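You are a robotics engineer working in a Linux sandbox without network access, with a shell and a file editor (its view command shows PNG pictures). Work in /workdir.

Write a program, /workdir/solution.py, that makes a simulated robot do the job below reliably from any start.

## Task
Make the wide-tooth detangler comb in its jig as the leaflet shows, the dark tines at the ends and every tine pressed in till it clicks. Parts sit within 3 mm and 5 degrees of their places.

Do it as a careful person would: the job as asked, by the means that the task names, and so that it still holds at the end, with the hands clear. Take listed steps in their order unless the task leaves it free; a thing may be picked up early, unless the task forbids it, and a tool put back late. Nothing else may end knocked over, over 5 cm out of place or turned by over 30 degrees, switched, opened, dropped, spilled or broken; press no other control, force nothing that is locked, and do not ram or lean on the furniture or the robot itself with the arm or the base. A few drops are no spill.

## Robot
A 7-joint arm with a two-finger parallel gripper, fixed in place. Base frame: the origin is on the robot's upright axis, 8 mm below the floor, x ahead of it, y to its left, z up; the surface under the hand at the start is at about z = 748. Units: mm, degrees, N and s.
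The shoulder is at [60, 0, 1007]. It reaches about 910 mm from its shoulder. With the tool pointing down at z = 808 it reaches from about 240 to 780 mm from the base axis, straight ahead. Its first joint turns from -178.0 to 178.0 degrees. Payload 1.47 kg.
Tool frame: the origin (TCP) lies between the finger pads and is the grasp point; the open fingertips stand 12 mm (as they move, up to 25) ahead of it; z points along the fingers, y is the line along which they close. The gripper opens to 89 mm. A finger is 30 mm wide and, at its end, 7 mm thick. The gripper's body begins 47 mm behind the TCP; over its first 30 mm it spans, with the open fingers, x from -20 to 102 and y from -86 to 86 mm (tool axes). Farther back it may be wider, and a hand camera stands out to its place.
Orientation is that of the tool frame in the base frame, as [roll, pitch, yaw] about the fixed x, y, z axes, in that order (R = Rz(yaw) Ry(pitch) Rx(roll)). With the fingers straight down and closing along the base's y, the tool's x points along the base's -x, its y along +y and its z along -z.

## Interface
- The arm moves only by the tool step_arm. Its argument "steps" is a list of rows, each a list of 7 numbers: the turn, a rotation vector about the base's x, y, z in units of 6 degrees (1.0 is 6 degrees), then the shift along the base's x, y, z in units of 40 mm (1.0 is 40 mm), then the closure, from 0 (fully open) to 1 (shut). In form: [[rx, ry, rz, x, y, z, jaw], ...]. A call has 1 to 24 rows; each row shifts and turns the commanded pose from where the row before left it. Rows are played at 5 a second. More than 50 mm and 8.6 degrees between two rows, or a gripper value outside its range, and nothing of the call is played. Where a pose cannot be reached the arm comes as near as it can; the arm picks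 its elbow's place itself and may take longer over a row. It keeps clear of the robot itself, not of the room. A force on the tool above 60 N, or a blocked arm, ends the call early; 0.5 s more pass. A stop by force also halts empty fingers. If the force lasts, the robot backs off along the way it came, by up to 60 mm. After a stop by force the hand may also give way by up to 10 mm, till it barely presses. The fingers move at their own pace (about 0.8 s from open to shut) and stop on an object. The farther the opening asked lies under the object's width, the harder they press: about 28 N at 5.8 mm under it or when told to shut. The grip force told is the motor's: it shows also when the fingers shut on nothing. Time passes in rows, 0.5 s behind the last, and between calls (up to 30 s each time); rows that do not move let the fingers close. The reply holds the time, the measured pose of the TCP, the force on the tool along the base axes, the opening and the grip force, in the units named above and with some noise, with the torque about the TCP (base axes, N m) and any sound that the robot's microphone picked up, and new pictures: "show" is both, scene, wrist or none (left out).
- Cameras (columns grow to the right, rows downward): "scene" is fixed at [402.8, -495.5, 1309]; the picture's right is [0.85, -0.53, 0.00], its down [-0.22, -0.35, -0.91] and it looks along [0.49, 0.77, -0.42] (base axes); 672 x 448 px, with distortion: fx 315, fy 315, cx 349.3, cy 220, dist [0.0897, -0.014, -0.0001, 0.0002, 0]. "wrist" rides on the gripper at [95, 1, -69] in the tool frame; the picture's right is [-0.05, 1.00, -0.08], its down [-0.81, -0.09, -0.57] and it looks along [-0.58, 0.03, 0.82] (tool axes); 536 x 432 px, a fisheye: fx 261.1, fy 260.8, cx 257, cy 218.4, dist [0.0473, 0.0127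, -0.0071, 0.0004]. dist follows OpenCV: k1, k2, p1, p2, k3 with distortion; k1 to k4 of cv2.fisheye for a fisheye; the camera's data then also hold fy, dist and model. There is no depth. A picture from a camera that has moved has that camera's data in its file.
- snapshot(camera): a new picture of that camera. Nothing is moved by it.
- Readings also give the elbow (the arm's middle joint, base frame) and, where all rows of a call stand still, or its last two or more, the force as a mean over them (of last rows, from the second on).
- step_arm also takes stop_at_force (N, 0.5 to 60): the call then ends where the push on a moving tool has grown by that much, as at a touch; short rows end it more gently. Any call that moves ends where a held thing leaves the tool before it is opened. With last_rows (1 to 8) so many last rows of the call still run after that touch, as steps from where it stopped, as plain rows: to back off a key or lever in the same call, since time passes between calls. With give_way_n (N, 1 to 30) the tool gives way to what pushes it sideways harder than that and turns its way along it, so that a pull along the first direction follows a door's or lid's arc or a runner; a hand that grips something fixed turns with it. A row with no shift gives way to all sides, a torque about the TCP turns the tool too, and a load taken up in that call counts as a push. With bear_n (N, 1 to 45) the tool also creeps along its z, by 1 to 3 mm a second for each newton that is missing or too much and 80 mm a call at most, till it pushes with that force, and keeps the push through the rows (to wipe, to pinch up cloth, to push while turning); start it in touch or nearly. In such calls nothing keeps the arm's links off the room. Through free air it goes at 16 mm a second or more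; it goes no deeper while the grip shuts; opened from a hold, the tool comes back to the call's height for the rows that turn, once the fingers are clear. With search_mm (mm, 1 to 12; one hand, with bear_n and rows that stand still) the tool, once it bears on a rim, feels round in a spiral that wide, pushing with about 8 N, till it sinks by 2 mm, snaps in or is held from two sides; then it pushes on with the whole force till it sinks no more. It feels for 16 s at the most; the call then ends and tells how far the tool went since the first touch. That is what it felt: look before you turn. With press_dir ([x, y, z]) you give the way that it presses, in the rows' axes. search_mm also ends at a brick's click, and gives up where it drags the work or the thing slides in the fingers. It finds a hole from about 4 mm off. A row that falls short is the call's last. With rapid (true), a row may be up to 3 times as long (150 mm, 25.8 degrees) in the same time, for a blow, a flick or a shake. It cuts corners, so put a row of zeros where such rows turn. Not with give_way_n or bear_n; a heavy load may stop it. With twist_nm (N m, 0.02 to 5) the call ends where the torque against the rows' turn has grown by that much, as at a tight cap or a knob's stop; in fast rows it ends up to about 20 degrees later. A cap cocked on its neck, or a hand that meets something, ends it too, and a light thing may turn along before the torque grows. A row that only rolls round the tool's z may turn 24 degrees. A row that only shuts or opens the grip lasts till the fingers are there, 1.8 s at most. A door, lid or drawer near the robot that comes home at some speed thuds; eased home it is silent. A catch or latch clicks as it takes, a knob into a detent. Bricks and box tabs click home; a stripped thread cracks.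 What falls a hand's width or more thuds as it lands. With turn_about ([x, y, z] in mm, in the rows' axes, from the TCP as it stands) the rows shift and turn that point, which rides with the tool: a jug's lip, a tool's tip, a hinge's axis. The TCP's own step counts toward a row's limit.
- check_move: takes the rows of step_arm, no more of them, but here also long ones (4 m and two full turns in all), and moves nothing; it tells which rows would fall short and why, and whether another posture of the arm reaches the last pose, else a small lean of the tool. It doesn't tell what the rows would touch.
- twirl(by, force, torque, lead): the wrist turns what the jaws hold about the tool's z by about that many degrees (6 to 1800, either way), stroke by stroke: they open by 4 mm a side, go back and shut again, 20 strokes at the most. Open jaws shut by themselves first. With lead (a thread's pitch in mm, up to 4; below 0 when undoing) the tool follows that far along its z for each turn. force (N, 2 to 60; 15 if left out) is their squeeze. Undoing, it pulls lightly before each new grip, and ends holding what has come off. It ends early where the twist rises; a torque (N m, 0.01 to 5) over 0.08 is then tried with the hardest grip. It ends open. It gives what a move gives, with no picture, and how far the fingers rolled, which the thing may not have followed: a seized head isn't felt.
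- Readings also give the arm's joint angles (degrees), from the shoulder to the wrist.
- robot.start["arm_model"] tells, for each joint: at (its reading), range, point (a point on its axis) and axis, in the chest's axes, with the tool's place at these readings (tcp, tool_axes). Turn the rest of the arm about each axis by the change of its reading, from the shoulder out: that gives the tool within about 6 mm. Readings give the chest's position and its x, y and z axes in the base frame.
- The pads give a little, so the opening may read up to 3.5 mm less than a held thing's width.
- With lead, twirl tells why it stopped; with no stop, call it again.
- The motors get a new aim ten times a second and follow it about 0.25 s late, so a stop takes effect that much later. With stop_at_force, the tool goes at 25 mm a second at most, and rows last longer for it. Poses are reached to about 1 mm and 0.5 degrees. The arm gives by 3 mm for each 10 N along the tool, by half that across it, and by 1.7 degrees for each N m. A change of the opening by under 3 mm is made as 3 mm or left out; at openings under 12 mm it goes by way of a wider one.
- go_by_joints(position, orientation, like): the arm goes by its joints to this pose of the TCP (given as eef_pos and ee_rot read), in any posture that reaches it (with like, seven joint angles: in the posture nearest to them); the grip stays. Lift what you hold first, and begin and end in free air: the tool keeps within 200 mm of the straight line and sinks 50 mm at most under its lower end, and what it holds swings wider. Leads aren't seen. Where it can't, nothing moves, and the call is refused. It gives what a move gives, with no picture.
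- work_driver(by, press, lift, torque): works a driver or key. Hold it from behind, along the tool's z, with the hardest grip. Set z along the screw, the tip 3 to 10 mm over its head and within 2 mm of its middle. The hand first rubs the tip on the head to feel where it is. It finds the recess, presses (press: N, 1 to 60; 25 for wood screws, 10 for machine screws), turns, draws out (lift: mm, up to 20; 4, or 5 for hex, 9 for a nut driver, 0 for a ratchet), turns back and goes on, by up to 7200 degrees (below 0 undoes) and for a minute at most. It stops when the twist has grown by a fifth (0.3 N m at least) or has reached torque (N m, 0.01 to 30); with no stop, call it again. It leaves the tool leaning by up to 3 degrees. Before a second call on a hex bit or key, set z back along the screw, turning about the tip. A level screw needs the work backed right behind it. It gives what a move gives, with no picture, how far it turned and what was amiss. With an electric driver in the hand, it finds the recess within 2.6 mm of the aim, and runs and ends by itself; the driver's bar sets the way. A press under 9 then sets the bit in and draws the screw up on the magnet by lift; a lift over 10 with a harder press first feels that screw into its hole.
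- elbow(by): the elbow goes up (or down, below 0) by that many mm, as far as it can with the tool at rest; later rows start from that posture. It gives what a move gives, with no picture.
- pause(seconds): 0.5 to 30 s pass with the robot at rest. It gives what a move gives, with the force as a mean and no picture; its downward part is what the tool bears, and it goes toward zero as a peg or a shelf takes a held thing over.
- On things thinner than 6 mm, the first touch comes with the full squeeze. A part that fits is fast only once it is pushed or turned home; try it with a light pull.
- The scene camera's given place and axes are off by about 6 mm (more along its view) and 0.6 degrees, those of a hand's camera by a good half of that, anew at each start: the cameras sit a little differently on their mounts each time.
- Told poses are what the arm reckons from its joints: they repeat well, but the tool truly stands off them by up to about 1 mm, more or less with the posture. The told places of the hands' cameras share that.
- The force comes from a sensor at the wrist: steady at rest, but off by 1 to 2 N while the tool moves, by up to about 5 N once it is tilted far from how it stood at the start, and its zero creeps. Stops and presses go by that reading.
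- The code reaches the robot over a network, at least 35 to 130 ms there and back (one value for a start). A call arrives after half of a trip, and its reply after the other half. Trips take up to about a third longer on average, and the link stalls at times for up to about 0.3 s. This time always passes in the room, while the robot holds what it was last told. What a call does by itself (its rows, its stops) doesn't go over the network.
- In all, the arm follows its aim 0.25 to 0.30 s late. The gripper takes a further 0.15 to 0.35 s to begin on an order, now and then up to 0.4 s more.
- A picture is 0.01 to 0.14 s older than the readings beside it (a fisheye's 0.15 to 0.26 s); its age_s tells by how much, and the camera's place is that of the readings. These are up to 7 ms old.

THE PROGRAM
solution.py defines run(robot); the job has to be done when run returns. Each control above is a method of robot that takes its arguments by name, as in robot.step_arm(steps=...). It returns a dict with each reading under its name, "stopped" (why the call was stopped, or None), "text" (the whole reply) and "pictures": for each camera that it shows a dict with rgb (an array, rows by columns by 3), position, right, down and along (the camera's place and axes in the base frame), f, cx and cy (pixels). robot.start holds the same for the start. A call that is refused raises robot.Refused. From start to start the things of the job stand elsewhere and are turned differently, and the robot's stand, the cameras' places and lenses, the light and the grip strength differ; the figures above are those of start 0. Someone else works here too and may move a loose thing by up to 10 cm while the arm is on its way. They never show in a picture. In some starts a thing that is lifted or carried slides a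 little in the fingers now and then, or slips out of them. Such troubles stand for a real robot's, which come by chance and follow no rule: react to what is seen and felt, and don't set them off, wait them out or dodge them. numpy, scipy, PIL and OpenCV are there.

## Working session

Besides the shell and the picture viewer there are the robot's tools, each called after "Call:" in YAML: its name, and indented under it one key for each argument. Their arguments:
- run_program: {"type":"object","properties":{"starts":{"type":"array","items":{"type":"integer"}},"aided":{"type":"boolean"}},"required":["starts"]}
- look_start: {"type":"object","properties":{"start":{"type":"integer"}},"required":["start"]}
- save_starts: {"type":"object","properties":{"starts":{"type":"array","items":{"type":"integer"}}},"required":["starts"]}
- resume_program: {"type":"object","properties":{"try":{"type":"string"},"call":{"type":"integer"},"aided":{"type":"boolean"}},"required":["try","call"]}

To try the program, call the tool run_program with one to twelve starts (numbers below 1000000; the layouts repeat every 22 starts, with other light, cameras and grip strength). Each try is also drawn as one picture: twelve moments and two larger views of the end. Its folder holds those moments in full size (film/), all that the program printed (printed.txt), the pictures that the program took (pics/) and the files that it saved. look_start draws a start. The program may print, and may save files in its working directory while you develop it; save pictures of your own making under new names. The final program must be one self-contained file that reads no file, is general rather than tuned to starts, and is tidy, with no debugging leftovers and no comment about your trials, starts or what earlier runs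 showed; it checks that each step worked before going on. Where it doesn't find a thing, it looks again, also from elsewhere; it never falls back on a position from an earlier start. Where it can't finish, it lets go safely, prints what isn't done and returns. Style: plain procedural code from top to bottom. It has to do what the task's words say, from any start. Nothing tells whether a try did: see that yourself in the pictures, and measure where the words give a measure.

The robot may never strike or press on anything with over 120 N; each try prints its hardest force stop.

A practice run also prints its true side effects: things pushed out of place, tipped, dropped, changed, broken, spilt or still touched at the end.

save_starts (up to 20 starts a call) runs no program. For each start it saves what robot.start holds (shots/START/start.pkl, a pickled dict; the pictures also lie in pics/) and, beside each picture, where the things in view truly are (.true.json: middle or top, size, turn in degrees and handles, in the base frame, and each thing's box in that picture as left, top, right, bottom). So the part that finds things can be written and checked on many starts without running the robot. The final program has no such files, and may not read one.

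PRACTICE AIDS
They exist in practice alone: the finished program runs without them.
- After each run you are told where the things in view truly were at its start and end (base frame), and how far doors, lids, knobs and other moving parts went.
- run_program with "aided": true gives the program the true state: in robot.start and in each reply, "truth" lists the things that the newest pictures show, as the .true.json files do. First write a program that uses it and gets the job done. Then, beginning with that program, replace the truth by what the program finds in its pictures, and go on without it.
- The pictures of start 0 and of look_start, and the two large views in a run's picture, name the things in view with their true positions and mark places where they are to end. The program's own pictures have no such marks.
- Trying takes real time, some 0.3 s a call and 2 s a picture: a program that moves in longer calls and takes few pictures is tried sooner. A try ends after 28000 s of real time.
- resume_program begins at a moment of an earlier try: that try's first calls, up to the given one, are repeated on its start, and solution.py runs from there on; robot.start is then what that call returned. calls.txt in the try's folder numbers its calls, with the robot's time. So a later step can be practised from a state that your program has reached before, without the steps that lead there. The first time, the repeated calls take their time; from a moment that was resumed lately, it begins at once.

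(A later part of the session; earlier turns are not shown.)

```bash
cd /workdir && ls runs/051_start149 && cat runs/051_start149/printed.txt && ls runs/051_start149/pics | wc -l && cat src/75_strays.py && cat src/27_loose.py
```

```text
calls.txt
film
film.png
pics
printed.txt
solution.py
tine 1: the part slipped out of the fingers
tine 4: the part slipped out of the fingers
not done: no dark tine was found; the spine is in the jig, and 1 of 8 tines remain to be fitted
270
# ---------------------------------------------------------------- tines that have gone astray

def look_round(job, spot):
    """Pictures of a place on the table from three sides."""
    sides = ((35, 12), (115, 4), (205, 8))
    return [look_clear(job, spot, azimuth_of(spot) + swing, tilt, 250) for swing, tilt in sides]


def find_stray(job, kind, sockets):
    """Looks for a tine of this kind, first where one was last known to be, then all over the table; None if in vain."""
    lookouts = [at(job.fixture, along, front, 0) for front in (110, -40, 270) for along in (0, 230, -230)]
    lookouts.sort(key=lambda spot: np.linalg.norm(spot - job.last_seen))
    hint, visited = np.array([*job.last_seen[:2], job.fixture[2]]), []
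    for number, lookout in enumerate([hint] + lookouts):
        wide = look_clear(job, lookout, azimuth_of(lookout) + (70 if number else 35), 0, 330)
        spots = [spot for spot, _ in warm_patches(job, stray_warmth(job, wide)) if on_table(job, wide, spot)]
        spots += [foot for foot in sockets if np.linalg.norm((foot - lookout)[:2]) < 25]
        crowded = [room(job, spot[None] + 45 * UP) < 0 for spot in spots]
        for k in np.argsort([np.linalg.norm(spot - hint) + 300 * near for spot, near in zip(spots, crowded)]):
            if sum(np.linalg.norm(spots[k] - spot) < 40 for spot in visited) <= min(number, 1):
                visited.append(spots[k])
                tine = stray_at(job, spots[k], kind, sockets)
                if tine is not None:
                    return tine
    return None


def stray_at(job, spot, kind, sockets):
    """The tine of this kind that close pictures show about a spot, or None."""
    note("stray?", ((spot - job.fixture[:3]) @ turn(UP * job.fixture[3])).round())  # dev
    pics = look_round(job, spot)
    maps = [stray_warmth(job, pic) for pic in pics]
    for first in range(len(maps)):
        for point, level in warm_patches(job, maps[first]):
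            if np.linalg.norm(point - spot) < 70:
                tine = fit_tine(job, maps[first:] + maps[:first], point, level, kind, sockets)
                if tine is not None and tine_kind(pics, job.mount, job.size, tine.foot, tine.axis) == kind:
                    return tine
    return None


def held_as(job, tine, tilt=None):
    """A tine just gripped, in the tool frame; tilt is the tool's tilt that stands it upright."""
    return SimpleNamespace(kind=tine.kind, foot=(tine.foot - job.tcp) @ job.tool, axis=tine.axis @ job.tool, tilt=tilt)


def reach_down(job, grip):
    """Sets the open fingers round a lying tine, as deep as the grip asks or the ground allows.

    Fingers that land on an edge beside the tine step off that edge.
    """
    clear_hand(job, grip.gap)
    travel(job, grip.tcp + 60 * UP, grip.tool, clear_height(job, grip.tcp + 100 * UP, grip.tool))
    approach(job, grip.tcp + 16 * UP, grip.tool)
    away = max((unit(angle) for angle in range(0, 360, 15)),
               key=lambda way: room_for_hand(job, grip.tcp + 2 * way, grip.tool, grip.gap, table=False))
    for sidestep in (0.0, 1.2, 2.4):
        target = grip.tcp + sidestep * away
        lower_onto(job, np.zeros(3), target + 16 * UP, grip.tool)
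        touch, _ = press(job, np.zeros(3), target, 3.5, lambda _: TOUCH)
        if touch is None or touch > -3:
            return
    raise Mishap("the fingers met something beside the tine")


def take_flat_tine(job, tine, grip):
    """Grips a lying tine with the hand leaning over its tip; returns how it is held."""
    reach_down(job, grip)
    ground = (job.tcp + job.tool @ [-15, 0, FINGERTIP])[2]
    note("ground", ground - job.fixture[2])  # dev
    grip_part(job, grip.width)
    heading = heading_of(job.tool)
    foot = job.tcp + unit(heading) * ((tine.foot - job.tcp) @ unit(heading))
    foot[2] = ground + grip.width / 2
    held = held_as(job, SimpleNamespace(kind=tine.kind, foot=foot, axis=unit(heading)), FLAT_TILT + 90)
    held.foot[1] = 0
    return held


def move_loose_tine(job, tine):
    """Takes a tine from an awkward place or posture and lays it down where it is easy to grip."""
    grip = loose_grip(job, tine)
    if grip is None:
        raise Mishap("there is no room to grip the stray tine")
    note("loose grip", grip.cost, grip.what)  # dev
    job.failed_grips.append(grip.tcp)
    reach_down(job, grip)
    move(job, job.tcp + UP * (fingertip(grip.width) - fingertip(grip.gap)))
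    grip_part(job, grip.width)
    lay_down(job, held_as(job, tine))


def lay_down(job, held):
    tcp, tool = laying_pose(job, held)
    move(job, job.tcp + 12 * UP, pace=5)
    carry(job, tcp + 14 * UP, tool, tine_points(held, job.size, 10))
    put_down(job)


def tine_profile(kind, stations=None):
    """Heights and radii of a tine: at the ends of its peg, its shaft and its taper, or at so many even stations."""
    length, radius = TINE_LENGTH[kind], TINE_WIDTH[kind] / 2
    heights = np.array([0, PEG_LENGTH, PEG_LENGTH, 0.52 * length, length - 1.5, length])
    radii = np.array([PEG_RADIUS, PEG_RADIUS, radius, radius, 0.52 * radius, 0.8])
    if stations is None:
        return heights, radii
    even = np.linspace(0, length, stations)
    return even, np.interp(even, heights, radii)


def tine_points(tine, size, stations=None):
    """Rings of points round a tine, at the heights of its profile."""
    heights, radii = np.array(tine_profile(tine.kind, stations)) * size
    first = np.cross(tine.axis, [0.6, 0.1, -0.8])
    first /= np.linalg.norm(first)
    angles = np.linspace(0, 2 * np.pi, 16, endpoint=False)[:, None]
    ring = np.cos(angles) * first + np.sin(angles) * np.cross(tine.axis, first)
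    return (tine.foot + heights[:, None, None] * tine.axis + radii[:, None, None] * ring).reshape(-1, 3)


def tine_solids(tine, size):
    """The points that span a tine's peg, and those that span its body."""
    return np.split(tine_points(tine, size), [32])


def tine_at(pose, size, kind):
    """The tine with its middle at pose[:3] and the angle and slope of its axis in pose[3:]."""
    axis = axis_of(pose)
    return SimpleNamespace(foot=pose[:3] - axis * TINE_LENGTH[kind] * size / 2, axis=axis, kind=kind)


def stray_warmth(job, pic):
    """A picture of how wood-coloured each pixel is, in which the known parts of the comb are masked."""
    tint = np.log(cv2.GaussianBlur(pic["rgb"].astype(np.float32), (0, 0), 0.6) / pic["ground"] + 0.04)
    solids = [solid for tine in job.racked + job.fitted for solid in tine_solids(tine, job.size)]
    for along, half_along, half_front, top in [] if job.spine is None else SPINE_BLOCKS * job.size:
        corners = box_points((along - half_along, along + half_along), (-half_front, half_front), (JIG_FLOOR + 4, top))
        solids.append(job.fixture[:3] + corners @ turn(-UP * job.fixture[3]))
    free = pic["clear"].copy()
    for solid in solids:
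        cv2.fillConvexPoly(free, cv2.convexHull(project(pic, job.mount, solid).round().astype(np.int32)), 0)
    return dict(pic, rgb=(tint[..., 0] - tint[..., 2]).astype(np.float32), clear=cv2.erode(free, np.ones((5, 5))))


def warm_patches(job, warmth):
    """Tine-sized patches of wood colour on the table, short of the leaflet: (point, warmth) of each."""
    step = 1.5
    grid = level_grid(at(job.fixture, 0, 50, 5), 400, step, job.fixture[3])
    edge, angle = job.leaflet
    level, shown = sample(warmth, job.mount, grid)
    shown &= ((grid - edge) @ unit(angle + 90) > -12) | (abs((grid - edge) @ unit(angle)) > 0.55 * LEAFLET_WIDTH)
    shown &= jig_coordinates(job, grid)[..., 1] > -200
    warm = cv2.GaussianBlur(level * shown, (0, 0), 1.0) > 0.15
    count, labels, stats, _ = cv2.connectedComponentsWithStats(warm.astype(np.uint8))
    patches = [labels == k for k in range(1, count) if 50 < stats[k, cv2.CC_STAT_AREA] * step**2 < 2500]
    return [(grid[patch].mean(0), np.percentile(level[patch], 70)) for patch in patches]


def on_table(job, pic, spot):
    """Whether a spot is near the jig, or else has the table's colour round it."""
    tint, shown = tints(pic, job.mount, spot + 38 * np.array([[unit(angle) for angle in range(0, 360, 10)]]))
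    plain = shown & (abs(tint).max(-1) < 0.35) & (np.ptp(tint, axis=-1) < 0.07)
    return jig_coordinates(job, spot)[1] < 250 or plain.mean() > 0.4


def weighted_views(maps, level):
    """For each warmth picture, weights that count wood of this warmth for a part and all else against it."""
    weights = [np.dstack([np.clip(2 * pic["rgb"] / level - 1, -1, 1) * pic["clear"], pic["clear"]]) for pic in maps]
    return [(pic, cv2.resize(weight, None, fx=ZOOM, fy=ZOOM)) for pic, weight in zip(maps, weights)]


def overlap(views, mount, solids, grown=0):
    """Sum of the pictures' weights within the outline of convex solids, and the unmasked area there, in square mm."""
    total = np.zeros(2)
    for pic, weights in views:
        parts = [((project(pic, mount, solid) + 0.5) * ZOOM - 0.5).round().astype(np.int32) for solid in solids]
        corner = np.maximum(np.vstack(parts).min(0) - grown, 0)
        right, bottom = np.maximum(np.vstack(parts).max(0) + grown + 1, 0)
        window = weights[corner[1]:bottom, corner[0]:right]
        if window.size:
            inside = np.zeros(window.shape[:2], np.uint8)
            for part in parts:
                cv2.fillConvexPoly(inside, cv2.convexHull(part - corner), 1)
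            inside = cv2.dilate(inside, np.ones((2 * grown + 1,) * 2))
            cell = (np.linalg.norm(solids[-1].mean(0) - pic["position"]) / pic["f"] / ZOOM)**2
            total += np.array(cv2.mean(window, inside)[:2]) * cv2.countNonZero(inside) * cell
    return total


def outline_misfit(job, views, solids, weight):
    """How badly a part fits the pictures; its weight favours low places, as far down as the table."""
    heights = np.vstack(solids)[:, 2] - job.fixture[2]
    middle, sunk = (heights.min() + heights.max()) / 2, max(0.0, -heights.min())
    return weight * (middle + 15 * sunk) - overlap(views, job.mount, solids)[0]


def stands_out(views, mount, solids):
    """Whether the pictures show wood within the solids' outline and none round it."""
    inner, outer = (overlap(views, mount, solids, grown) for grown in (0, 4 * ZOOM))
    contrast = inner[0] / (inner[1] + 40) - (outer[0] - inner[0]) / (outer[1] - inner[1] + 40)
    note("contrast", contrast, inner.round())  # dev
    return contrast > 1.0 and inner[0] > 0.3 * inner[1] + 40


def refined(misfit, pose, *scales):
    """The pose near a guess with the least misfit, searched at each of these scales in turn."""
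    for scale in scales:
        simplex = pose + scale * np.vstack([np.zeros(5), np.diag([1, 1, 1, 2, 3])])
        pose = minimize(misfit, pose, method="Nelder-Mead",
                        options=dict(initial_simplex=simplex, xatol=0.15, fatol=1, maxfev=250)).x
    return pose


def taper_match(job, maps, tine):
    """How well a tine's width along its length goes with that in the warmth pictures; it tells the peg from the tip."""
    heights, radii = np.array(tine_profile(tine.kind, 60))[:, 3:-3] * job.size
    match = 0.0
    for pic in maps:
        side = np.cross(tine.axis, tine.foot - pic["position"])
        across = np.arange(-7.5, 7.6, 0.5)[None, :, None] * side / np.linalg.norm(side)
        level, shown = sample(pic, job.mount, tine.foot + heights[:, None, None] * tine.axis + across)
        whole = shown.all(1)
        widths, expected = np.maximum(level[whole], 0).sum(1), radii[whole]
        if whole.sum() > 10:
            match += whole.mean() * np.cov(widths, expected)[0, 1] / (widths.std() * expected.std() + 0.05)
    return match


def fit_tine(job, maps, point, level, kind, sockets):
    """The lying, leaning or standing tine that a patch in the first of the warmth pictures is; None if it isn't one.

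    Sockets are the places of a tine's foot in the empty holes where it may stand.
    """
    views = weighted_views(maps, level)

    def misfit(pose):
        return outline_misfit(job, views, tine_solids(tine_at(pose, job.size, kind), job.size), 2.0)

    slopes = ((0, 5), (0, 12), (0, 19), (0, 32), (-25, 15), (25, 15), (-55, 25), (60, 27), (85, 30))
    guesses = [min((np.array([*on_level(maps[0], job.mount, point, job.fixture[2] + height), angle, slope])
                    for angle in range(0, 360, 12)), key=misfit) for slope, height in slopes]
    guesses += [np.array([*(foot + UP * TINE_LENGTH[kind] * job.size / 2), 0, 90])
                for foot in sockets if np.linalg.norm((foot - point)[:2]) < 50]
    pose = min((refined(misfit, guess, 4) for guess in guesses), key=misfit)
    ways = [refined(misfit, way, 2, 0.7) for way in (pose, end_for_end(pose))]
    pose = max(ways, key=lambda way: taper_match(job, maps, tine_at(way, job.size, kind)))
    note("taper", np.array([taper_match(job, maps, tine_at(way, job.size, kind)) for way in ways]))  # dev
    on_its_tip = axis_of(pose)[2] < -0.97
    tine = tine_at(end_for_end(pose) if on_its_tip else pose, job.size, kind)
    note("fit tine", kind, jig_coordinates(job, pose[:3]), pose[3:] - [job.fixture[3], 0], "level", level, dev_true(job, pose[:3]))  # dev
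    return tine if stands_out(views, job.mount, tine_solids(tine, job.size)) else None


def fit_fallen_spine(job, maps, middle, angle):
    """A spine on its side or back near a guess, given like an upright one in its place; None if it isn't there."""
    line = middle + unit(angle) * np.arange(-80.0, 80.0, 4.0)[None, :, None]
    views = weighted_views(maps, max(0.2, np.percentile([sample(pic, job.mount, line)[0] for pic in maps], 70)))
    boxes = [box_points(*ranges, SPINE_LENGTH) * job.size for ranges in FALLEN_SPINE]

    def solids(pose):
        return [pose[:3] + box @ frame_of(pose).T for box in boxes]

    def misfit(pose):
        return outline_misfit(job, views, solids(pose), 40.0)

    spine = refined(misfit, np.array([*middle, angle, 0.0]), 6, 3)
    spine = min((refined(misfit, way, 2, 0.7) for way in (spine, end_for_end(spine))), key=misfit)
    note("fallen", jig_coordinates(job, spine[:3]), spine[3:], dev_true(job, spine[:3], "spine"))  # dev
    if not stands_out(views, job.mount, solids(spine)):
        return None
    spine[2] = max(spine[2] - SPINE_WIDTH * job.size / 2, job.fixture[2]) + SPINE_HEIGHT * job.size
    return spine
```

```bash
cd /workdir && cat dev/t_124.py && cat src/24_parts.py && cut -c1-150 runs/051_start149/calls.txt | head -120
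```

```text
import sys,re,glob,pickle,os,json
os.chdir('/tmp'); exec(open('/workdir/dev/sol.py').read()); os.chdir('/workdir')
def note(*a): print('   ',*a)
p0,j=pickle.load(open('runs/047_start124/p461.pkl','rb')); ref=SimpleNamespace(**j)
A0=np.array([p0['right'],p0['down'],p0['along']]).T; Rct=p0['tool'].T@A0; pct=(np.array(p0['position'])-p0['tcp'])@p0['tool']
def load(n,gap,mount):
    d=json.load(open(f'runs/046_start124/pics/{n:03d}_wrist.json')); d['rgb']=cv2.imread(f'runs/046_start124/pics/{n:03d}_wrist.png')[...,::-1].copy()
    tool=np.array([d['right'],d['down'],d['along']]).T@Rct.T; tcp=np.array(d['position'])-tool@pct
    return picture_of(dict(pictures=dict(wrist=d),finger_gap=gap,eef_pos=tcp,ee_rot=Rotation.from_matrix(tool).as_euler('xyz',degrees=True)),'wrist',mount)
pics=[load(n,88.8,ref.mount) for n in (5,7,11,14,16,19,21,24)]
mount,fix,err=fit_fixture(pics,ref.mount,ref.fixture)
print(mount,ref.mount,fix,ref.fixture)
size=fix[4]; seat=np.array([*at(fix,0,0,(JIG_FLOOR+SPINE_HEIGHT)*size),fix[3],0.])
T=[]
for n,index in ((144,0),(185,1),(335,2),(405,3),(473,4),(645,4),(717,5),(782,6),(857,7)):
    kind=HOLE_KINDS[index]; pic=load(n,8.6,mount)
    sp,seen=fit_spine([pic],mount,size,seat,np.array([1,1,.01,.2,.01]),range(index,8))
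    held=SimpleNamespace(kind=kind,foot=np.array([-8.5,0,42.6]),axis=np.array([0,0,-1.0]))
    print(n,index,(hole_places(sp,size)[index]-hole_places(seat,size)[index])@turn(UP*fix[3]),seen,measure_foot(pic,mount,size,held))
    c=project(pic,mount,pic['tcp']+pic['tool']@(held.foot+held.axis*15))
    im=cv2.resize(cv2.getRectSubPix(pic['rgb'][...,::-1].copy(),(60,130),tuple(map(float,c))),None,fx=4,fy=4,interpolation=cv2.INTER_CUBIC)
    cv2.putText(im,str(n),(5,20),0,0.6,(0,0,255),2); T.append((255*(im/255)**0.6).astype(np.uint8))
cv2.imwrite('dev/m_124b.png',np.hstack(T[:7]))
def facing_lettering(pics, mount, fixture):
    """The fixture, turned if need be so that HANDLE and TINES lie on its front side."""
    lettering = [(along, front) for along in (*range(-85, -48, 3), *range(28, 53, 3)) for front in (18.5, 20, 21.5)]
    brightness = []
    for sign in (1, -1):
        points = [at(fixture, *np.array([sign * a, sign * b, JIG_FLOOR]) * fixture[4]) for a, b in lettering]
        views = [tints(pic, mount, np.array([points])) for pic in pics]
        brightness.append(np.concatenate([tint[shown] for tint, shown in views]).mean())
    return fixture + [0, 0, 0, 0 if brightness[0] > brightness[1] else 180, 0]


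def tine_kind(pics, mount, size, foot, axis=UP):
    """Which tine has its foot at this point: "light", "dark" or None."""
    points = (foot + axis * size * np.arange(18.0, 48.0, 3.0)[:, None])[None]
    views = [tints(pic, mount, points) for pic in pics]
    seen = np.concatenate([tint[shown] for tint, shown in views])
    red, green, blue = seen.T
    if len(seen) < 5 or np.median(red - blue) < 0.1:
        return None
    redness = np.median(red - green) / np.median(red - blue)
    return "dark" if redness - 0.1 * np.median(green) > 0.6 else "light"


def standing_things(pics, mount, fixture):
    """Top points of whatever coloured stands about on the table, such as the bottles."""
    grid = level_grid(at(fixture, 0, 60, 38), 480, 5.0)
    coloured, seen = 0, 0
    for pic in pics:
        tint, shown = tints(pic, mount, grid)
        coloured = coloured + (shown & (np.ptp(tint, axis=-1) > 0.3))
        seen = seen + shown
    return grid[(seen >= 2) & (coloured > 0.8 * seen)] + 25 * UP


def leaflet_edge(pics, mount, fixture):
    """Middle and angle of the edge on which the cream-coloured leaflet stands behind the jig."""
    step = 2.0
    grid = level_grid(at(fixture, 0, -130, 0), 460, step, fixture[3])
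    views = [tints(pic, mount, grid) for pic in pics]
    seen = sum(shown.astype(float) for _, shown in views)
    cream = sum(np.interp(tint[..., 0] - tint[..., 2], [-0.03, 0.1, 0.16, 0.24], [-0.03, 0.1, 0.1, -0.05]) * shown
                for tint, shown in views) / (seen + 0.5)
    plausible = (abs((grid - fixture[:3]) @ unit(fixture[3] + 90) + 145) < 60) & (seen > 0)
    near = level_grid(np.zeros(3), LEAFLET_WIDTH / 2, step)
    angles, scores = np.arange(-20.0, 20.1, 0.5), []
    for angle in angles:
        front = near @ unit(angle + 90)
        kernel = -front * np.exp(-front**2 / 32) * (abs(near @ unit(angle)) < LEAFLET_WIDTH / 2)
        scores.append(cv2.filter2D(cream, -1, kernel / abs(kernel).sum()) * plausible)
    note("leaflet score", np.max(scores) * 100)  # dev
    return best_places(scores, grid, angles + fixture[3], 1, 0)[0][1:]


def wood_map(pic, mount, points):
    tint, shown = tints(pic, mount, points)
    return (np.clip((tint[..., 0] - tint[..., 1] - 0.1) / 0.1, 0, 1) * shown).astype(np.float32)


def guess_spines(pic, mount, fixture):
    """Places (middle, angle) of wooden bars as long as the spine."""
    step, size = 3.0, fixture[4]
    grid = level_grid(at(fixture, 0, 80, 14 * size), 570, step)
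    wood = cv2.GaussianBlur(wood_map(pic, mount, grid), (0, 0), 0.7)
    angles = np.arange(0.0, 180.0, 4.0)
    scores = [cv2.filter2D(wood, -1, bar_kernel(SPINE_LENGTH * size, 16, 27, angle, step)) for angle in angles]
    return [(middle, angle) for score, middle, angle in best_places(scores, grid, angles, 2, 120) if score > 0.35]


def hole_places(spine, size):
    """The holes of a spine, given as x, y, z of the middle of its top and the angle and slope toward its tip."""
    return spine[:3] + HOLES[:, None] * size * axis_of(spine)


def spine_points(spine, size):
    box = box_points((-SPINE_LENGTH / 2, SPINE_LENGTH / 2), (-9, 9), (-SPINE_HEIGHT, 0), 9)
    return spine[:3] + box * size @ frame_of(spine).T


def match_holes(pic, mount, size, middle, angle):
    """The spine whose eight holes the picture shows near a guess of its top; None if they don't all show."""
    spots = all_discs(pic, mount, middle, 150, HOLE_RADIUS * size, False)
    spots = spots[abs((spots - middle) @ unit(angle + 90)) < 25]
    best, best_error = None, 1.6
    for first in spots:
        for last in spots:
            ratio = np.linalg.norm(first - last) / ((HOLES[0] - HOLES[-1]) * size)
            if not 0.88 < ratio < 1.3:
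                continue
            error = np.linalg.norm(np.linspace(first, last, 8)[:, None] - spots, axis=-1).min(1).max()
            handle = last + (last - first) * np.linspace(0.25, 0.6, 10)[None, :, None]
            if error < best_error and wood_map(pic, mount, handle).mean() > 0.6:
                origin = camera_pose(pic, mount)[0]
                direction = angle_of(first - last)
                centre = origin + (first - origin) / ratio - HOLES[0] * size * unit(direction)
                best, best_error = np.array([*centre, direction, 0.0]), error
    return best


def fit_spine(pics, mount, size, spine, leeway, holes=range(8), within=2.5):
    """Refines a spine from its open holes, each value within about its leeway; also how many holes were seen."""
    sights = []
    for pic in pics:
        for k in holes:
            spot = measure_disc(pic, mount, hole_places(spine, size)[k], HOLE_RADIUS * size, False, within)
            if spot is not None:
                sights.append((pic, k, project(pic, mount, spot)))

    def misfit(change):
        places = hole_places(spine + change * leeway, size)
        return np.concatenate([0.2 * change, *[project(pic, mount, places[k]) - pixel for pic, k, pixel in sights]])

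    return spine + least_squares(misfit, np.zeros(5), loss="soft_l1", f_scale=0.5).x * leeway, len(sights)


def follow_spine(pic, mount, size, spine, leeway):
    """Like fit_spine, for a spine that may also have shifted along its length; None if its holes don't show.

    The row of holes fits nearly as well one hole further on, so the wood also has to end where the spine does.
    """
    shifts, pitch = np.arange(-90.0, 91.0), (HOLES[0] - HOLES[1]) * size
    for within in (6.0, 4.0, 2.5):
        axis = axis_of(spine)
        shifted = shifts[:, None, None] * axis
        holes = hole_places(spine, size) + shifted
        red = [tints(pic, mount, holes + way * axis)[0][..., 0] for way in (-pitch / 2, -1.3, 1.3, pitch / 2)]
        counts = np.clip((np.minimum(red[0], red[3]) - np.maximum(red[1], red[2])) / 0.45, 0, 1).sum(1)
        ends, beyond = (spine[:3] + shifted + np.outer([1, -1], axis) * (SPINE_LENGTH * size + way * pitch) / 2
                        for way in (-1, 1))
        amiss = sample(pic, mount, ends)[1] - wood_map(pic, mount, ends) + wood_map(pic, mount, beyond)
        best = np.argmax(counts - amiss.sum(1) - abs(shifts) / 40)
        spine, seen = fit_spine([pic], mount, size, spine + [*(shifts[best] * axis), 0, 0], leeway, within=within)
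    note("follow", counts[best], seen, np.sort((counts - amiss.sum(1))[abs(shifts - shifts[best]) > 8])[-1] + amiss.sum(1)[best])  # dev
    return spine if counts[best] > 4.5 and seen >= 2 else None


1 1.0 s step_arm
2 7.3 s step_arm
3 10.4 s step_arm
4 11.6 s step_arm
5 12.6 s step_arm
6 14.4 s step_arm
7 15.4 s step_arm
8 17.1 s step_arm
9 18.1 s step_arm
10 20.8 s step_arm
11 21.8 s step_arm
12 24.5 s step_arm
13 25.5 s step_arm
14 29.6 s step_arm
15 30.6 s step_arm
16 33.4 s step_arm
17 34.4 s step_arm
18 38.9 s step_arm
19 39.9 s step_arm
20 42.7 s step_arm
21 45.1 s step_arm
22 46.1 s step_arm
23 48.3 s step_arm
24 53.7 s step_arm
25 54.5 s step_arm
26 55.7 s step_arm
27 56.7 s step_arm
28 58.2 s step_arm
29 59.7 s step_arm
30 61.3 s step_arm
31 62.9 s step_arm
32 63.9 s step_arm
33 65.2 s step_arm
34 66.5 s step_arm
35 71.9 s step_arm
36 73.3 s step_arm
37 74.3 s elbow
38 75.9 s step_arm
39 76.9 s step_arm
40 77.8 s step_arm
41 79.0 s step_arm
42 79.8 s step_arm
43 80.6 s step_arm
44 81.4 s step_arm
45 82.2 s step_arm
46 83.0 s step_arm
47 85.5 s step_arm
48 86.9 s step_arm
49 88.7 s step_arm
50 90.5 s step_arm
51 91.5 s step_arm
52 93.0 s step_arm
53 94.0 s step_arm
54 95.0 s step_arm
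55 97.0 s step_arm
56 98.3 s elbow
57 99.3 s step_arm
58 100.1 s step_arm
59 102.9 s step_arm
60 103.9 s step_arm
61 107.1 s step_arm
62 108.1 s step_arm
63 112.5 s step_arm
64 113.6 s step_arm
65 116.2 s step_arm
66 117.0 s step_arm
67 117.8 s step_arm
68 118.7 s step_arm
69 119.5 s step_arm
70 120.3 s step_arm
71 121.9 s step_arm
72 123.0 s step_arm
73 124.4 s step_arm
74 125.5 s step_arm
75 126.4 s step_arm
76 131.8 s step_arm
77 135.0 s step_arm
78 136.2 s step_arm
79 139.8 s step_arm
80 140.9 s step_arm
81 142.7 s step_arm
82 144.7 s step_arm
83 146.3 s step_arm
84 149.9 s step_arm
85 150.8 s elbow
86 151.8 s step_arm
87 153.0 s step_arm
88 153.9 s elbow
89 154.9 s step_arm
90 155.7 s step_arm
91 158.5 s step_arm
92 159.5 s step_arm
93 162.9 s step_arm
94 163.9 s step_arm
95 166.9 s step_arm
96 169.3 s step_arm
97 170.3 s step_arm
98 172.5 s step_arm
99 173.3 s step_arm
100 174.1 s step_arm
101 174.9 s step_arm
102 175.7 s step_arm
103 176.5 s step_arm
104 177.6 s step_arm
105 178.5 s step_arm
106 179.3 s step_arm
107 180.1 s step_arm
108 180.9 s step_arm
109 181.7 s step_arm
110 182.5 s step_arm
111 183.3 s step_arm
112 184.1 s step_arm
113 184.8 s step_arm
114 185.7 s step_arm
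115 186.4 s step_arm
116 187.2 s step_arm
117 188.2 s step_arm
118 189.0 s step_arm
119 190.6 s step_arm
120 191.9 s step_arm
```

```bash
cd /workdir && cmp solution.py runs/051_start149/solution.py && echo same && cp solution.py dev/final_051.py && rm -rf dev/src_051 && cp -r src dev/src_051; ls runs/051_start149/pics | grep png | tr '\n' ' '; wc -l runs/051_start149/calls.txt; cat src/80_tines.py src/90_run.py
```

```text
same
000_scene.png 000_wrist.png 006_wrist.png 009_wrist.png 011_wrist.png 014_wrist.png 017_wrist.png 020_wrist.png 022_wrist.png 025_wrist.png 029_wrist.png 035_wrist.png 041_wrist.png 050_wrist.png 065_wrist.png 069_wrist.png 072_wrist.png 076_wrist.png 079_wrist.png 108_wrist.png 111_wrist.png 115_wrist.png 117_wrist.png 158_wrist.png 161_wrist.png 165_wrist.png 167_wrist.png 171_wrist.png 173_wrist.png 176_wrist.png 178_wrist.png 182_wrist.png 184_wrist.png 187_wrist.png 189_wrist.png 191_wrist.png 195_wrist.png 197_wrist.png 200_wrist.png 202_wrist.png 206_wrist.png 209_wrist.png 211_wrist.png 214_wrist.png 217_wrist.png 219_wrist.png 222_wrist.png 225_wrist.png 227_wrist.png 231_wrist.png 233_wrist.png 236_wrist.png 238_wrist.png 241_wrist.png 244_wrist.png 246_wrist.png 248_wrist.png 252_wrist.png 254_wrist.png 257_wrist.png 260_wrist.png 263_wrist.png 265_wrist.png 268_wrist.png 270_wrist.png 274_wrist.png 276_wrist.png 279_wrist.png 281_wrist.png 300_wrist.png 338_wrist.png 372_wrist.png 416_wrist.png 419_wrist.png 422_wrist.png 424_wrist.png 453_wrist.png 491_wrist.png 527_wrist.png 563_wrist.png 587_wrist.png 589_wrist.png 592_wrist.png 594_wrist.png 596_wrist.png 599_wrist.png 601_wrist.png 605_wrist.png 608_wrist.png 610_wrist.png 613_wrist.png 615_wrist.png 618_wrist.png 620_wrist.png 622_wrist.png 626_wrist.png 628_wrist.png 631_wrist.png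 633_wrist.png 635_wrist.png 638_wrist.png 640_wrist.png 642_wrist.png 645_wrist.png 648_wrist.png 650_wrist.png 653_wrist.png 655_wrist.png 658_wrist.png 661_wrist.png 663_wrist.png 666_wrist.png 669_wrist.png 671_wrist.png 674_wrist.png 676_wrist.png 678_wrist.png 681_wrist.png 683_wrist.png 685_wrist.png 688_wrist.png 691_wrist.png 693_wrist.png 696_wrist.png 698_wrist.png 700_wrist.png 703_wrist.png 705_wrist.png 708_wrist.png 710_wrist.png 712_wrist.png 715_wrist.png 718_wrist.png 720_wrist.png 723_wrist.png 666 runs/051_start149/calls.txt
# ---------------------------------------------------------------- fitting the tines

def take_standing_tine(job, tines):
    """Grips the handiest of some standing tines; returns how it is held."""
    grips = [(standing_grip(job, tine), tine) for tine in tines]
    grip, tine = min(grips, key=lambda pair: pair[0].cost if pair[0] else np.inf)
    if grip is None:
        raise Trouble("a tine is out of reach")
    note("TAKE", tine.kind, tine.foot, "cost", grip.cost, "heading", wrap(heading_of(grip.tool) - job.fixture[3]), "tilt", grip.tilt)  # dev
    job.jaw = 1 - 22 / FULL_GAP
    travel(job, grip.tcp + 55 * UP, grip.tool)
    job.racked = [other for other in job.racked if other is not tine]
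    approach(job, grip.tcp, grip.tool)
    lower_onto(job, np.zeros(3), grip.tcp, grip.tool)
    grip_part(job, TINE_WIDTH[tine.kind] * job.size)
    held = held_as(job, tine, grip.tilt)
    held.foot[1] = 0
    return held


def bring_tine(job, held, index):
    """Carries the held tine round the front of the jig to its hole; measures both there and corrects the held foot."""
    angle, load = job.fixture[3], tine_points(held, job.size, 10)
    along, front, _ = jig_coordinates(job, job.tcp + job.tool @ held.foot)
    move(job, job.tcp + 14 * job.size * UP, pace=5)
    low, stops = RACK_TOP * job.size + 5, []
    if abs(along) > 150 and held.tilt < 30:
        lane = np.sign(along) * 158
        stops = [(lane, front, low, job.tool), (lane, max(front, 55), low, job.tool)]
    high = (JIG_FLOOR + SPINE_HEIGHT) * job.size + 8
    for *place, tool in stops + [(HOLES[index] * job.size - 10, 50, high, tool_axes(angle, -20))]:
        carry(job, at(job.fixture, *place) - tool @ held.foot, tool, load)
    if job.reply["finger_gap"] < job.holding - 0.8:
        held.foot = held.foot - TINE_FREE * held.axis
        lay_down(job, held)
        raise Mishap("it slid in the fingers")
    pic, leeway = look(job), np.array([1, 1, 0.01, 0.2, 0.01])
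    job.spine, seen = fit_spine([pic], job.mount, job.size, job.seat, leeway, range(index, 8))
    note("holes", (job.spine - job.seat)[:3] @ turn(UP * angle), (job.spine - job.seat)[3], seen, dev_true(job, job.seat[:3], "spine"))  # dev
    if not seen:
        lay_down(job, held)
        raise Mishap("the spine's holes didn't show in their places")
    sight = measure_foot(pic, job.mount, job.size, held)
    note("foot", np.array(sight), dev_true(job, job.tcp + job.tool @ (held.foot + held.axis * TINE_LENGTH[held.kind] * job.size / 2)), held.tilt + 20, held.foot)  # dev
    if sight is not None:
        beside, below = sight
        held.foot = held.foot + [0, beside, 0] - held.axis * (below - 1.5 if abs(below - 1.5) > 2 else 0)


def caught_sideways(job):
    """Whether the held tine resists a nudge to either side, as it does with its peg in a hole."""
    side, forces = job.tool[:, 1], []
    for shift in (2.0, -4.0, 2.0):
        play(job, [(np.zeros(3), shift * side)] + [(np.zeros(3), np.zeros(3))] * 2)
        forces.append(job.force @ side)
    note("nudge", np.array(forces))  # dev
    return forces[1] - forces[0] > 1.5 or job.clicked


def insert_tine(job, held, index):
    """Feels the held tine into its hole, presses till it clicks or as hard as the grip bears, and lets go."""
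    flat = held.tilt > 30
    heading = job.fixture[3] - (28 if flat else 0)
    tool, hole = tool_axes(heading, held.tilt), hole_places(job.spine, job.size)[index]
    beside = 32 * unit(job.fixture[3] + 90) - 6 * unit(job.fixture[3])
    move(job, hole + beside + 14 * UP - tool @ held.foot, tool, pace=15)
    limits = FLAT_PUSH if flat else UPRIGHT_PUSH
    job.clicked, job.presses = False, 0
    for ahead, left in PROBES:
        target = hole + ahead * unit(heading) + left * unit(heading + 90)
        lower_onto(job, held.foot, target + 3 * UP, tool)
        _, way = press(job, held.foot, target, PEG_LENGTH * job.size + 1,
                       lambda sunk: limits[np.searchsorted(PUSH_STAGES, sunk)], yielding=not flat)
        if job.clicked or way > PUSH_STAGES[0] and caught_sideways(job):
            set_gap(job, 22)
            return
    lay_down(job, held)
    raise Mishap("the tine didn't find its hole")


def press_from_above(job, index):
    """Presses a started tine home with the shut fingertips."""
    tool = tool_axes(job.fixture[3])
    top = hole_places(job.spine, job.size)[index] + (TINE_LENGTH[HOLE_KINDS[index]] - PEG_LENGTH) * job.size * UP
    travel(job, top + 24 * UP - tool @ TINE_GRIP, tool, top[2] + FINGERTIP + 24)
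    set_gap(job, 0)
    lower_onto(job, TINE_GRIP, top + 10 * UP, tool)
    press(job, TINE_GRIP, top, 4.0, lambda _: 42.0)
    if not job.clicked:
        job.presses += 1
        raise Mishap("it didn't click")


def fetch_tine(job, index, attempt):
    """Gets a tine for a hole, at first a stray one rather than one from the racks.

    Returns how it is held, or None if it already stands in that hole. One that stands there and won't click
    is taken out and laid down for a new look.
    """
    kind = HOLE_KINDS[index]
    racked = [tine for tine in job.racked if tine.kind == kind]
    started = hole_places(job.spine, job.size)[index] - 4 * UP
    sockets = [started] + [slot for slot in job.slots if all(np.any(tine.foot != slot) for tine in job.racked)]
    astray = len(racked) < HOLE_KINDS[index:].count(kind) and (attempt < 6 or not racked)
    for _ in range(4):
        tine = find_stray(job, kind, sockets) if astray else None
        if tine is None:
            if not racked:
                raise Trouble(f"no {kind} tine was found")
            return take_standing_tine(job, racked)
        job.last_seen = tine.foot + 30 * tine.axis
        if tine.axis[2] > 0.97:
            socket = min(sockets, key=lambda foot: np.linalg.norm((foot - tine.foot)[:2]))
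            if np.linalg.norm((socket - tine.foot)[:2]) > 6:
                socket = np.array([*job.last_seen[:2], tine.foot[2]])
            if socket is started and job.presses < 2:
                return None
            held = take_standing_tine(job, [SimpleNamespace(foot=socket, axis=UP, kind=kind)])
            if socket is not started:
                return held
            lay_down(job, held)
        else:
            grip = flat_grip(job, tine)
            note("flat ease", grip.ease)  # dev
            if grip.ease > 0 and all(np.linalg.norm(grip.tcp - place) > 6 for place in job.failed_grips):
                job.failed_grips.append(grip.tcp)
                return take_flat_tine(job, tine, grip)
            move_loose_tine(job, tine)
        clear_hand(job)
    raise Mishap("the stray tine won't stay where it is laid")


def place_tine(job, index):
    """Fits a tine into a hole, trying again after each mishap until it has clicked."""
    for attempt in range(12):
        job.clicked = False
        try:
            held = fetch_tine(job, index, attempt)
            if held is not None:
                bring_tine(job, held, index)
                insert_tine(job, held, index)
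            if not job.clicked:
                press_from_above(job, index)
        except Mishap as mishap:
            print(f"tine {index + 1}: {mishap}")
            note("MISHAP", mishap, ((job.tcp - job.fixture[:3]) @ turn(UP * job.fixture[3])).round())  # dev
            clear_hand(job)
        else:
            foot = hole_places(job.spine, job.size)[index] - UP * PEG_LENGTH * job.size
            job.fitted.append(SimpleNamespace(foot=foot, axis=UP, kind=HOLE_KINDS[index]))
            note("RESULT", index, attempt, job.reply["joint angles"])  # dev
            return
    raise Trouble(f"tine {index + 1} wouldn't go in")


# ---------------------------------------------------------------- the job

def inspect_comb(job):
    """Looks whether each hole holds the right tine; from across the row, where no tine hides another."""
    middle = hole_places(job.spine, job.size).mean(0)
    pics = [look_clear(job, middle, job.fixture[3] + swing, 8, 250) for swing in (75, 105)]
    wrong = [k + 1 for k, tine in enumerate(job.fitted) if tine_kind(pics, job.mount, job.size, tine.foot) != tine.kind]
    note("inspect", wrong)  # dev
    if wrong:
        raise Trouble(f"the tines in holes {wrong} don't look right")


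def withdraw(job):
    """Puts down whatever the hand holds and lifts the hand clear."""
    if job.holding:
        with suppress(Mishap, job.robot.Refused):
            put_down(job)
    with suppress(Mishap, job.robot.Refused):
        rise(job, LOOKOUT_HEIGHT)


def run(robot):
    job = SimpleNamespace(robot=robot, jaw=0.0, mount=np.zeros(6), clicked=False, fixture=None, spine=None, fitted=[],
                          holding=0.0, last_seen=None, failed_grips=[], presses=0)
    take_reading(job, robot.start)
    try:
        place_spine(job, survey(job))
        for index in range(len(HOLES)):
            place_tine(job, index)
        clear_hand(job)
        inspect_comb(job)
        print("done: the spine is in its jig and all eight tines have clicked in")
    except (Trouble, Mishap, robot.Refused) as trouble:
        withdraw(job)
        print(f"not done: {trouble}; the spine is {'not ' * (job.spine is None)}in the jig, "
              f"and {len(HOLES) - len(job.fitted)} of {len(HOLES)} tines remain to be fitted")
```

View /workdir/runs/051_start149/film.png

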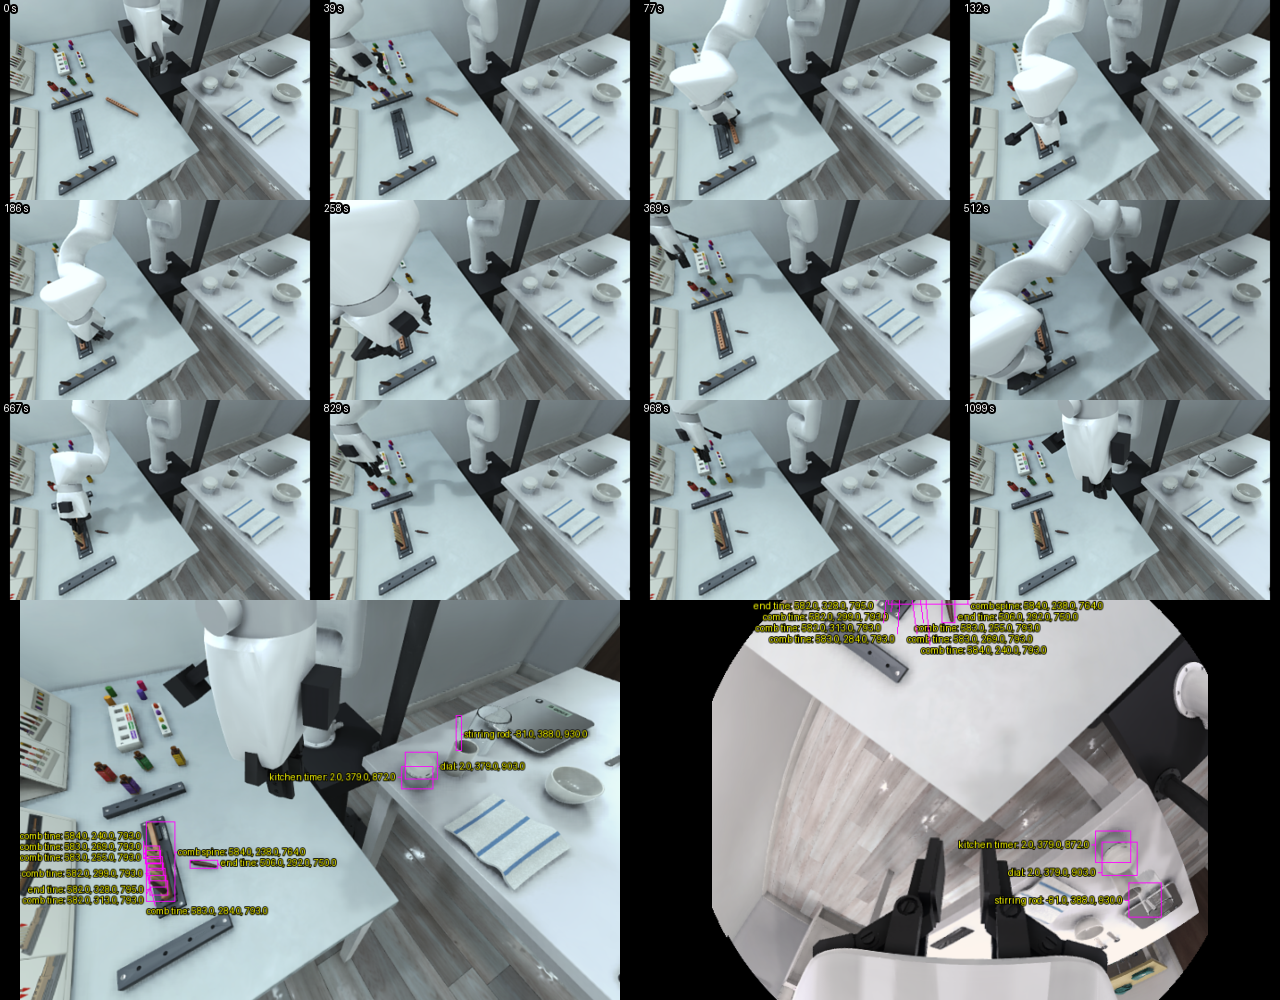

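Call:
save_starts:
  starts: [149]

```text
shots/149: start.pkl, pics/000_scene.true.json, pics/000_wrist.true.json
```

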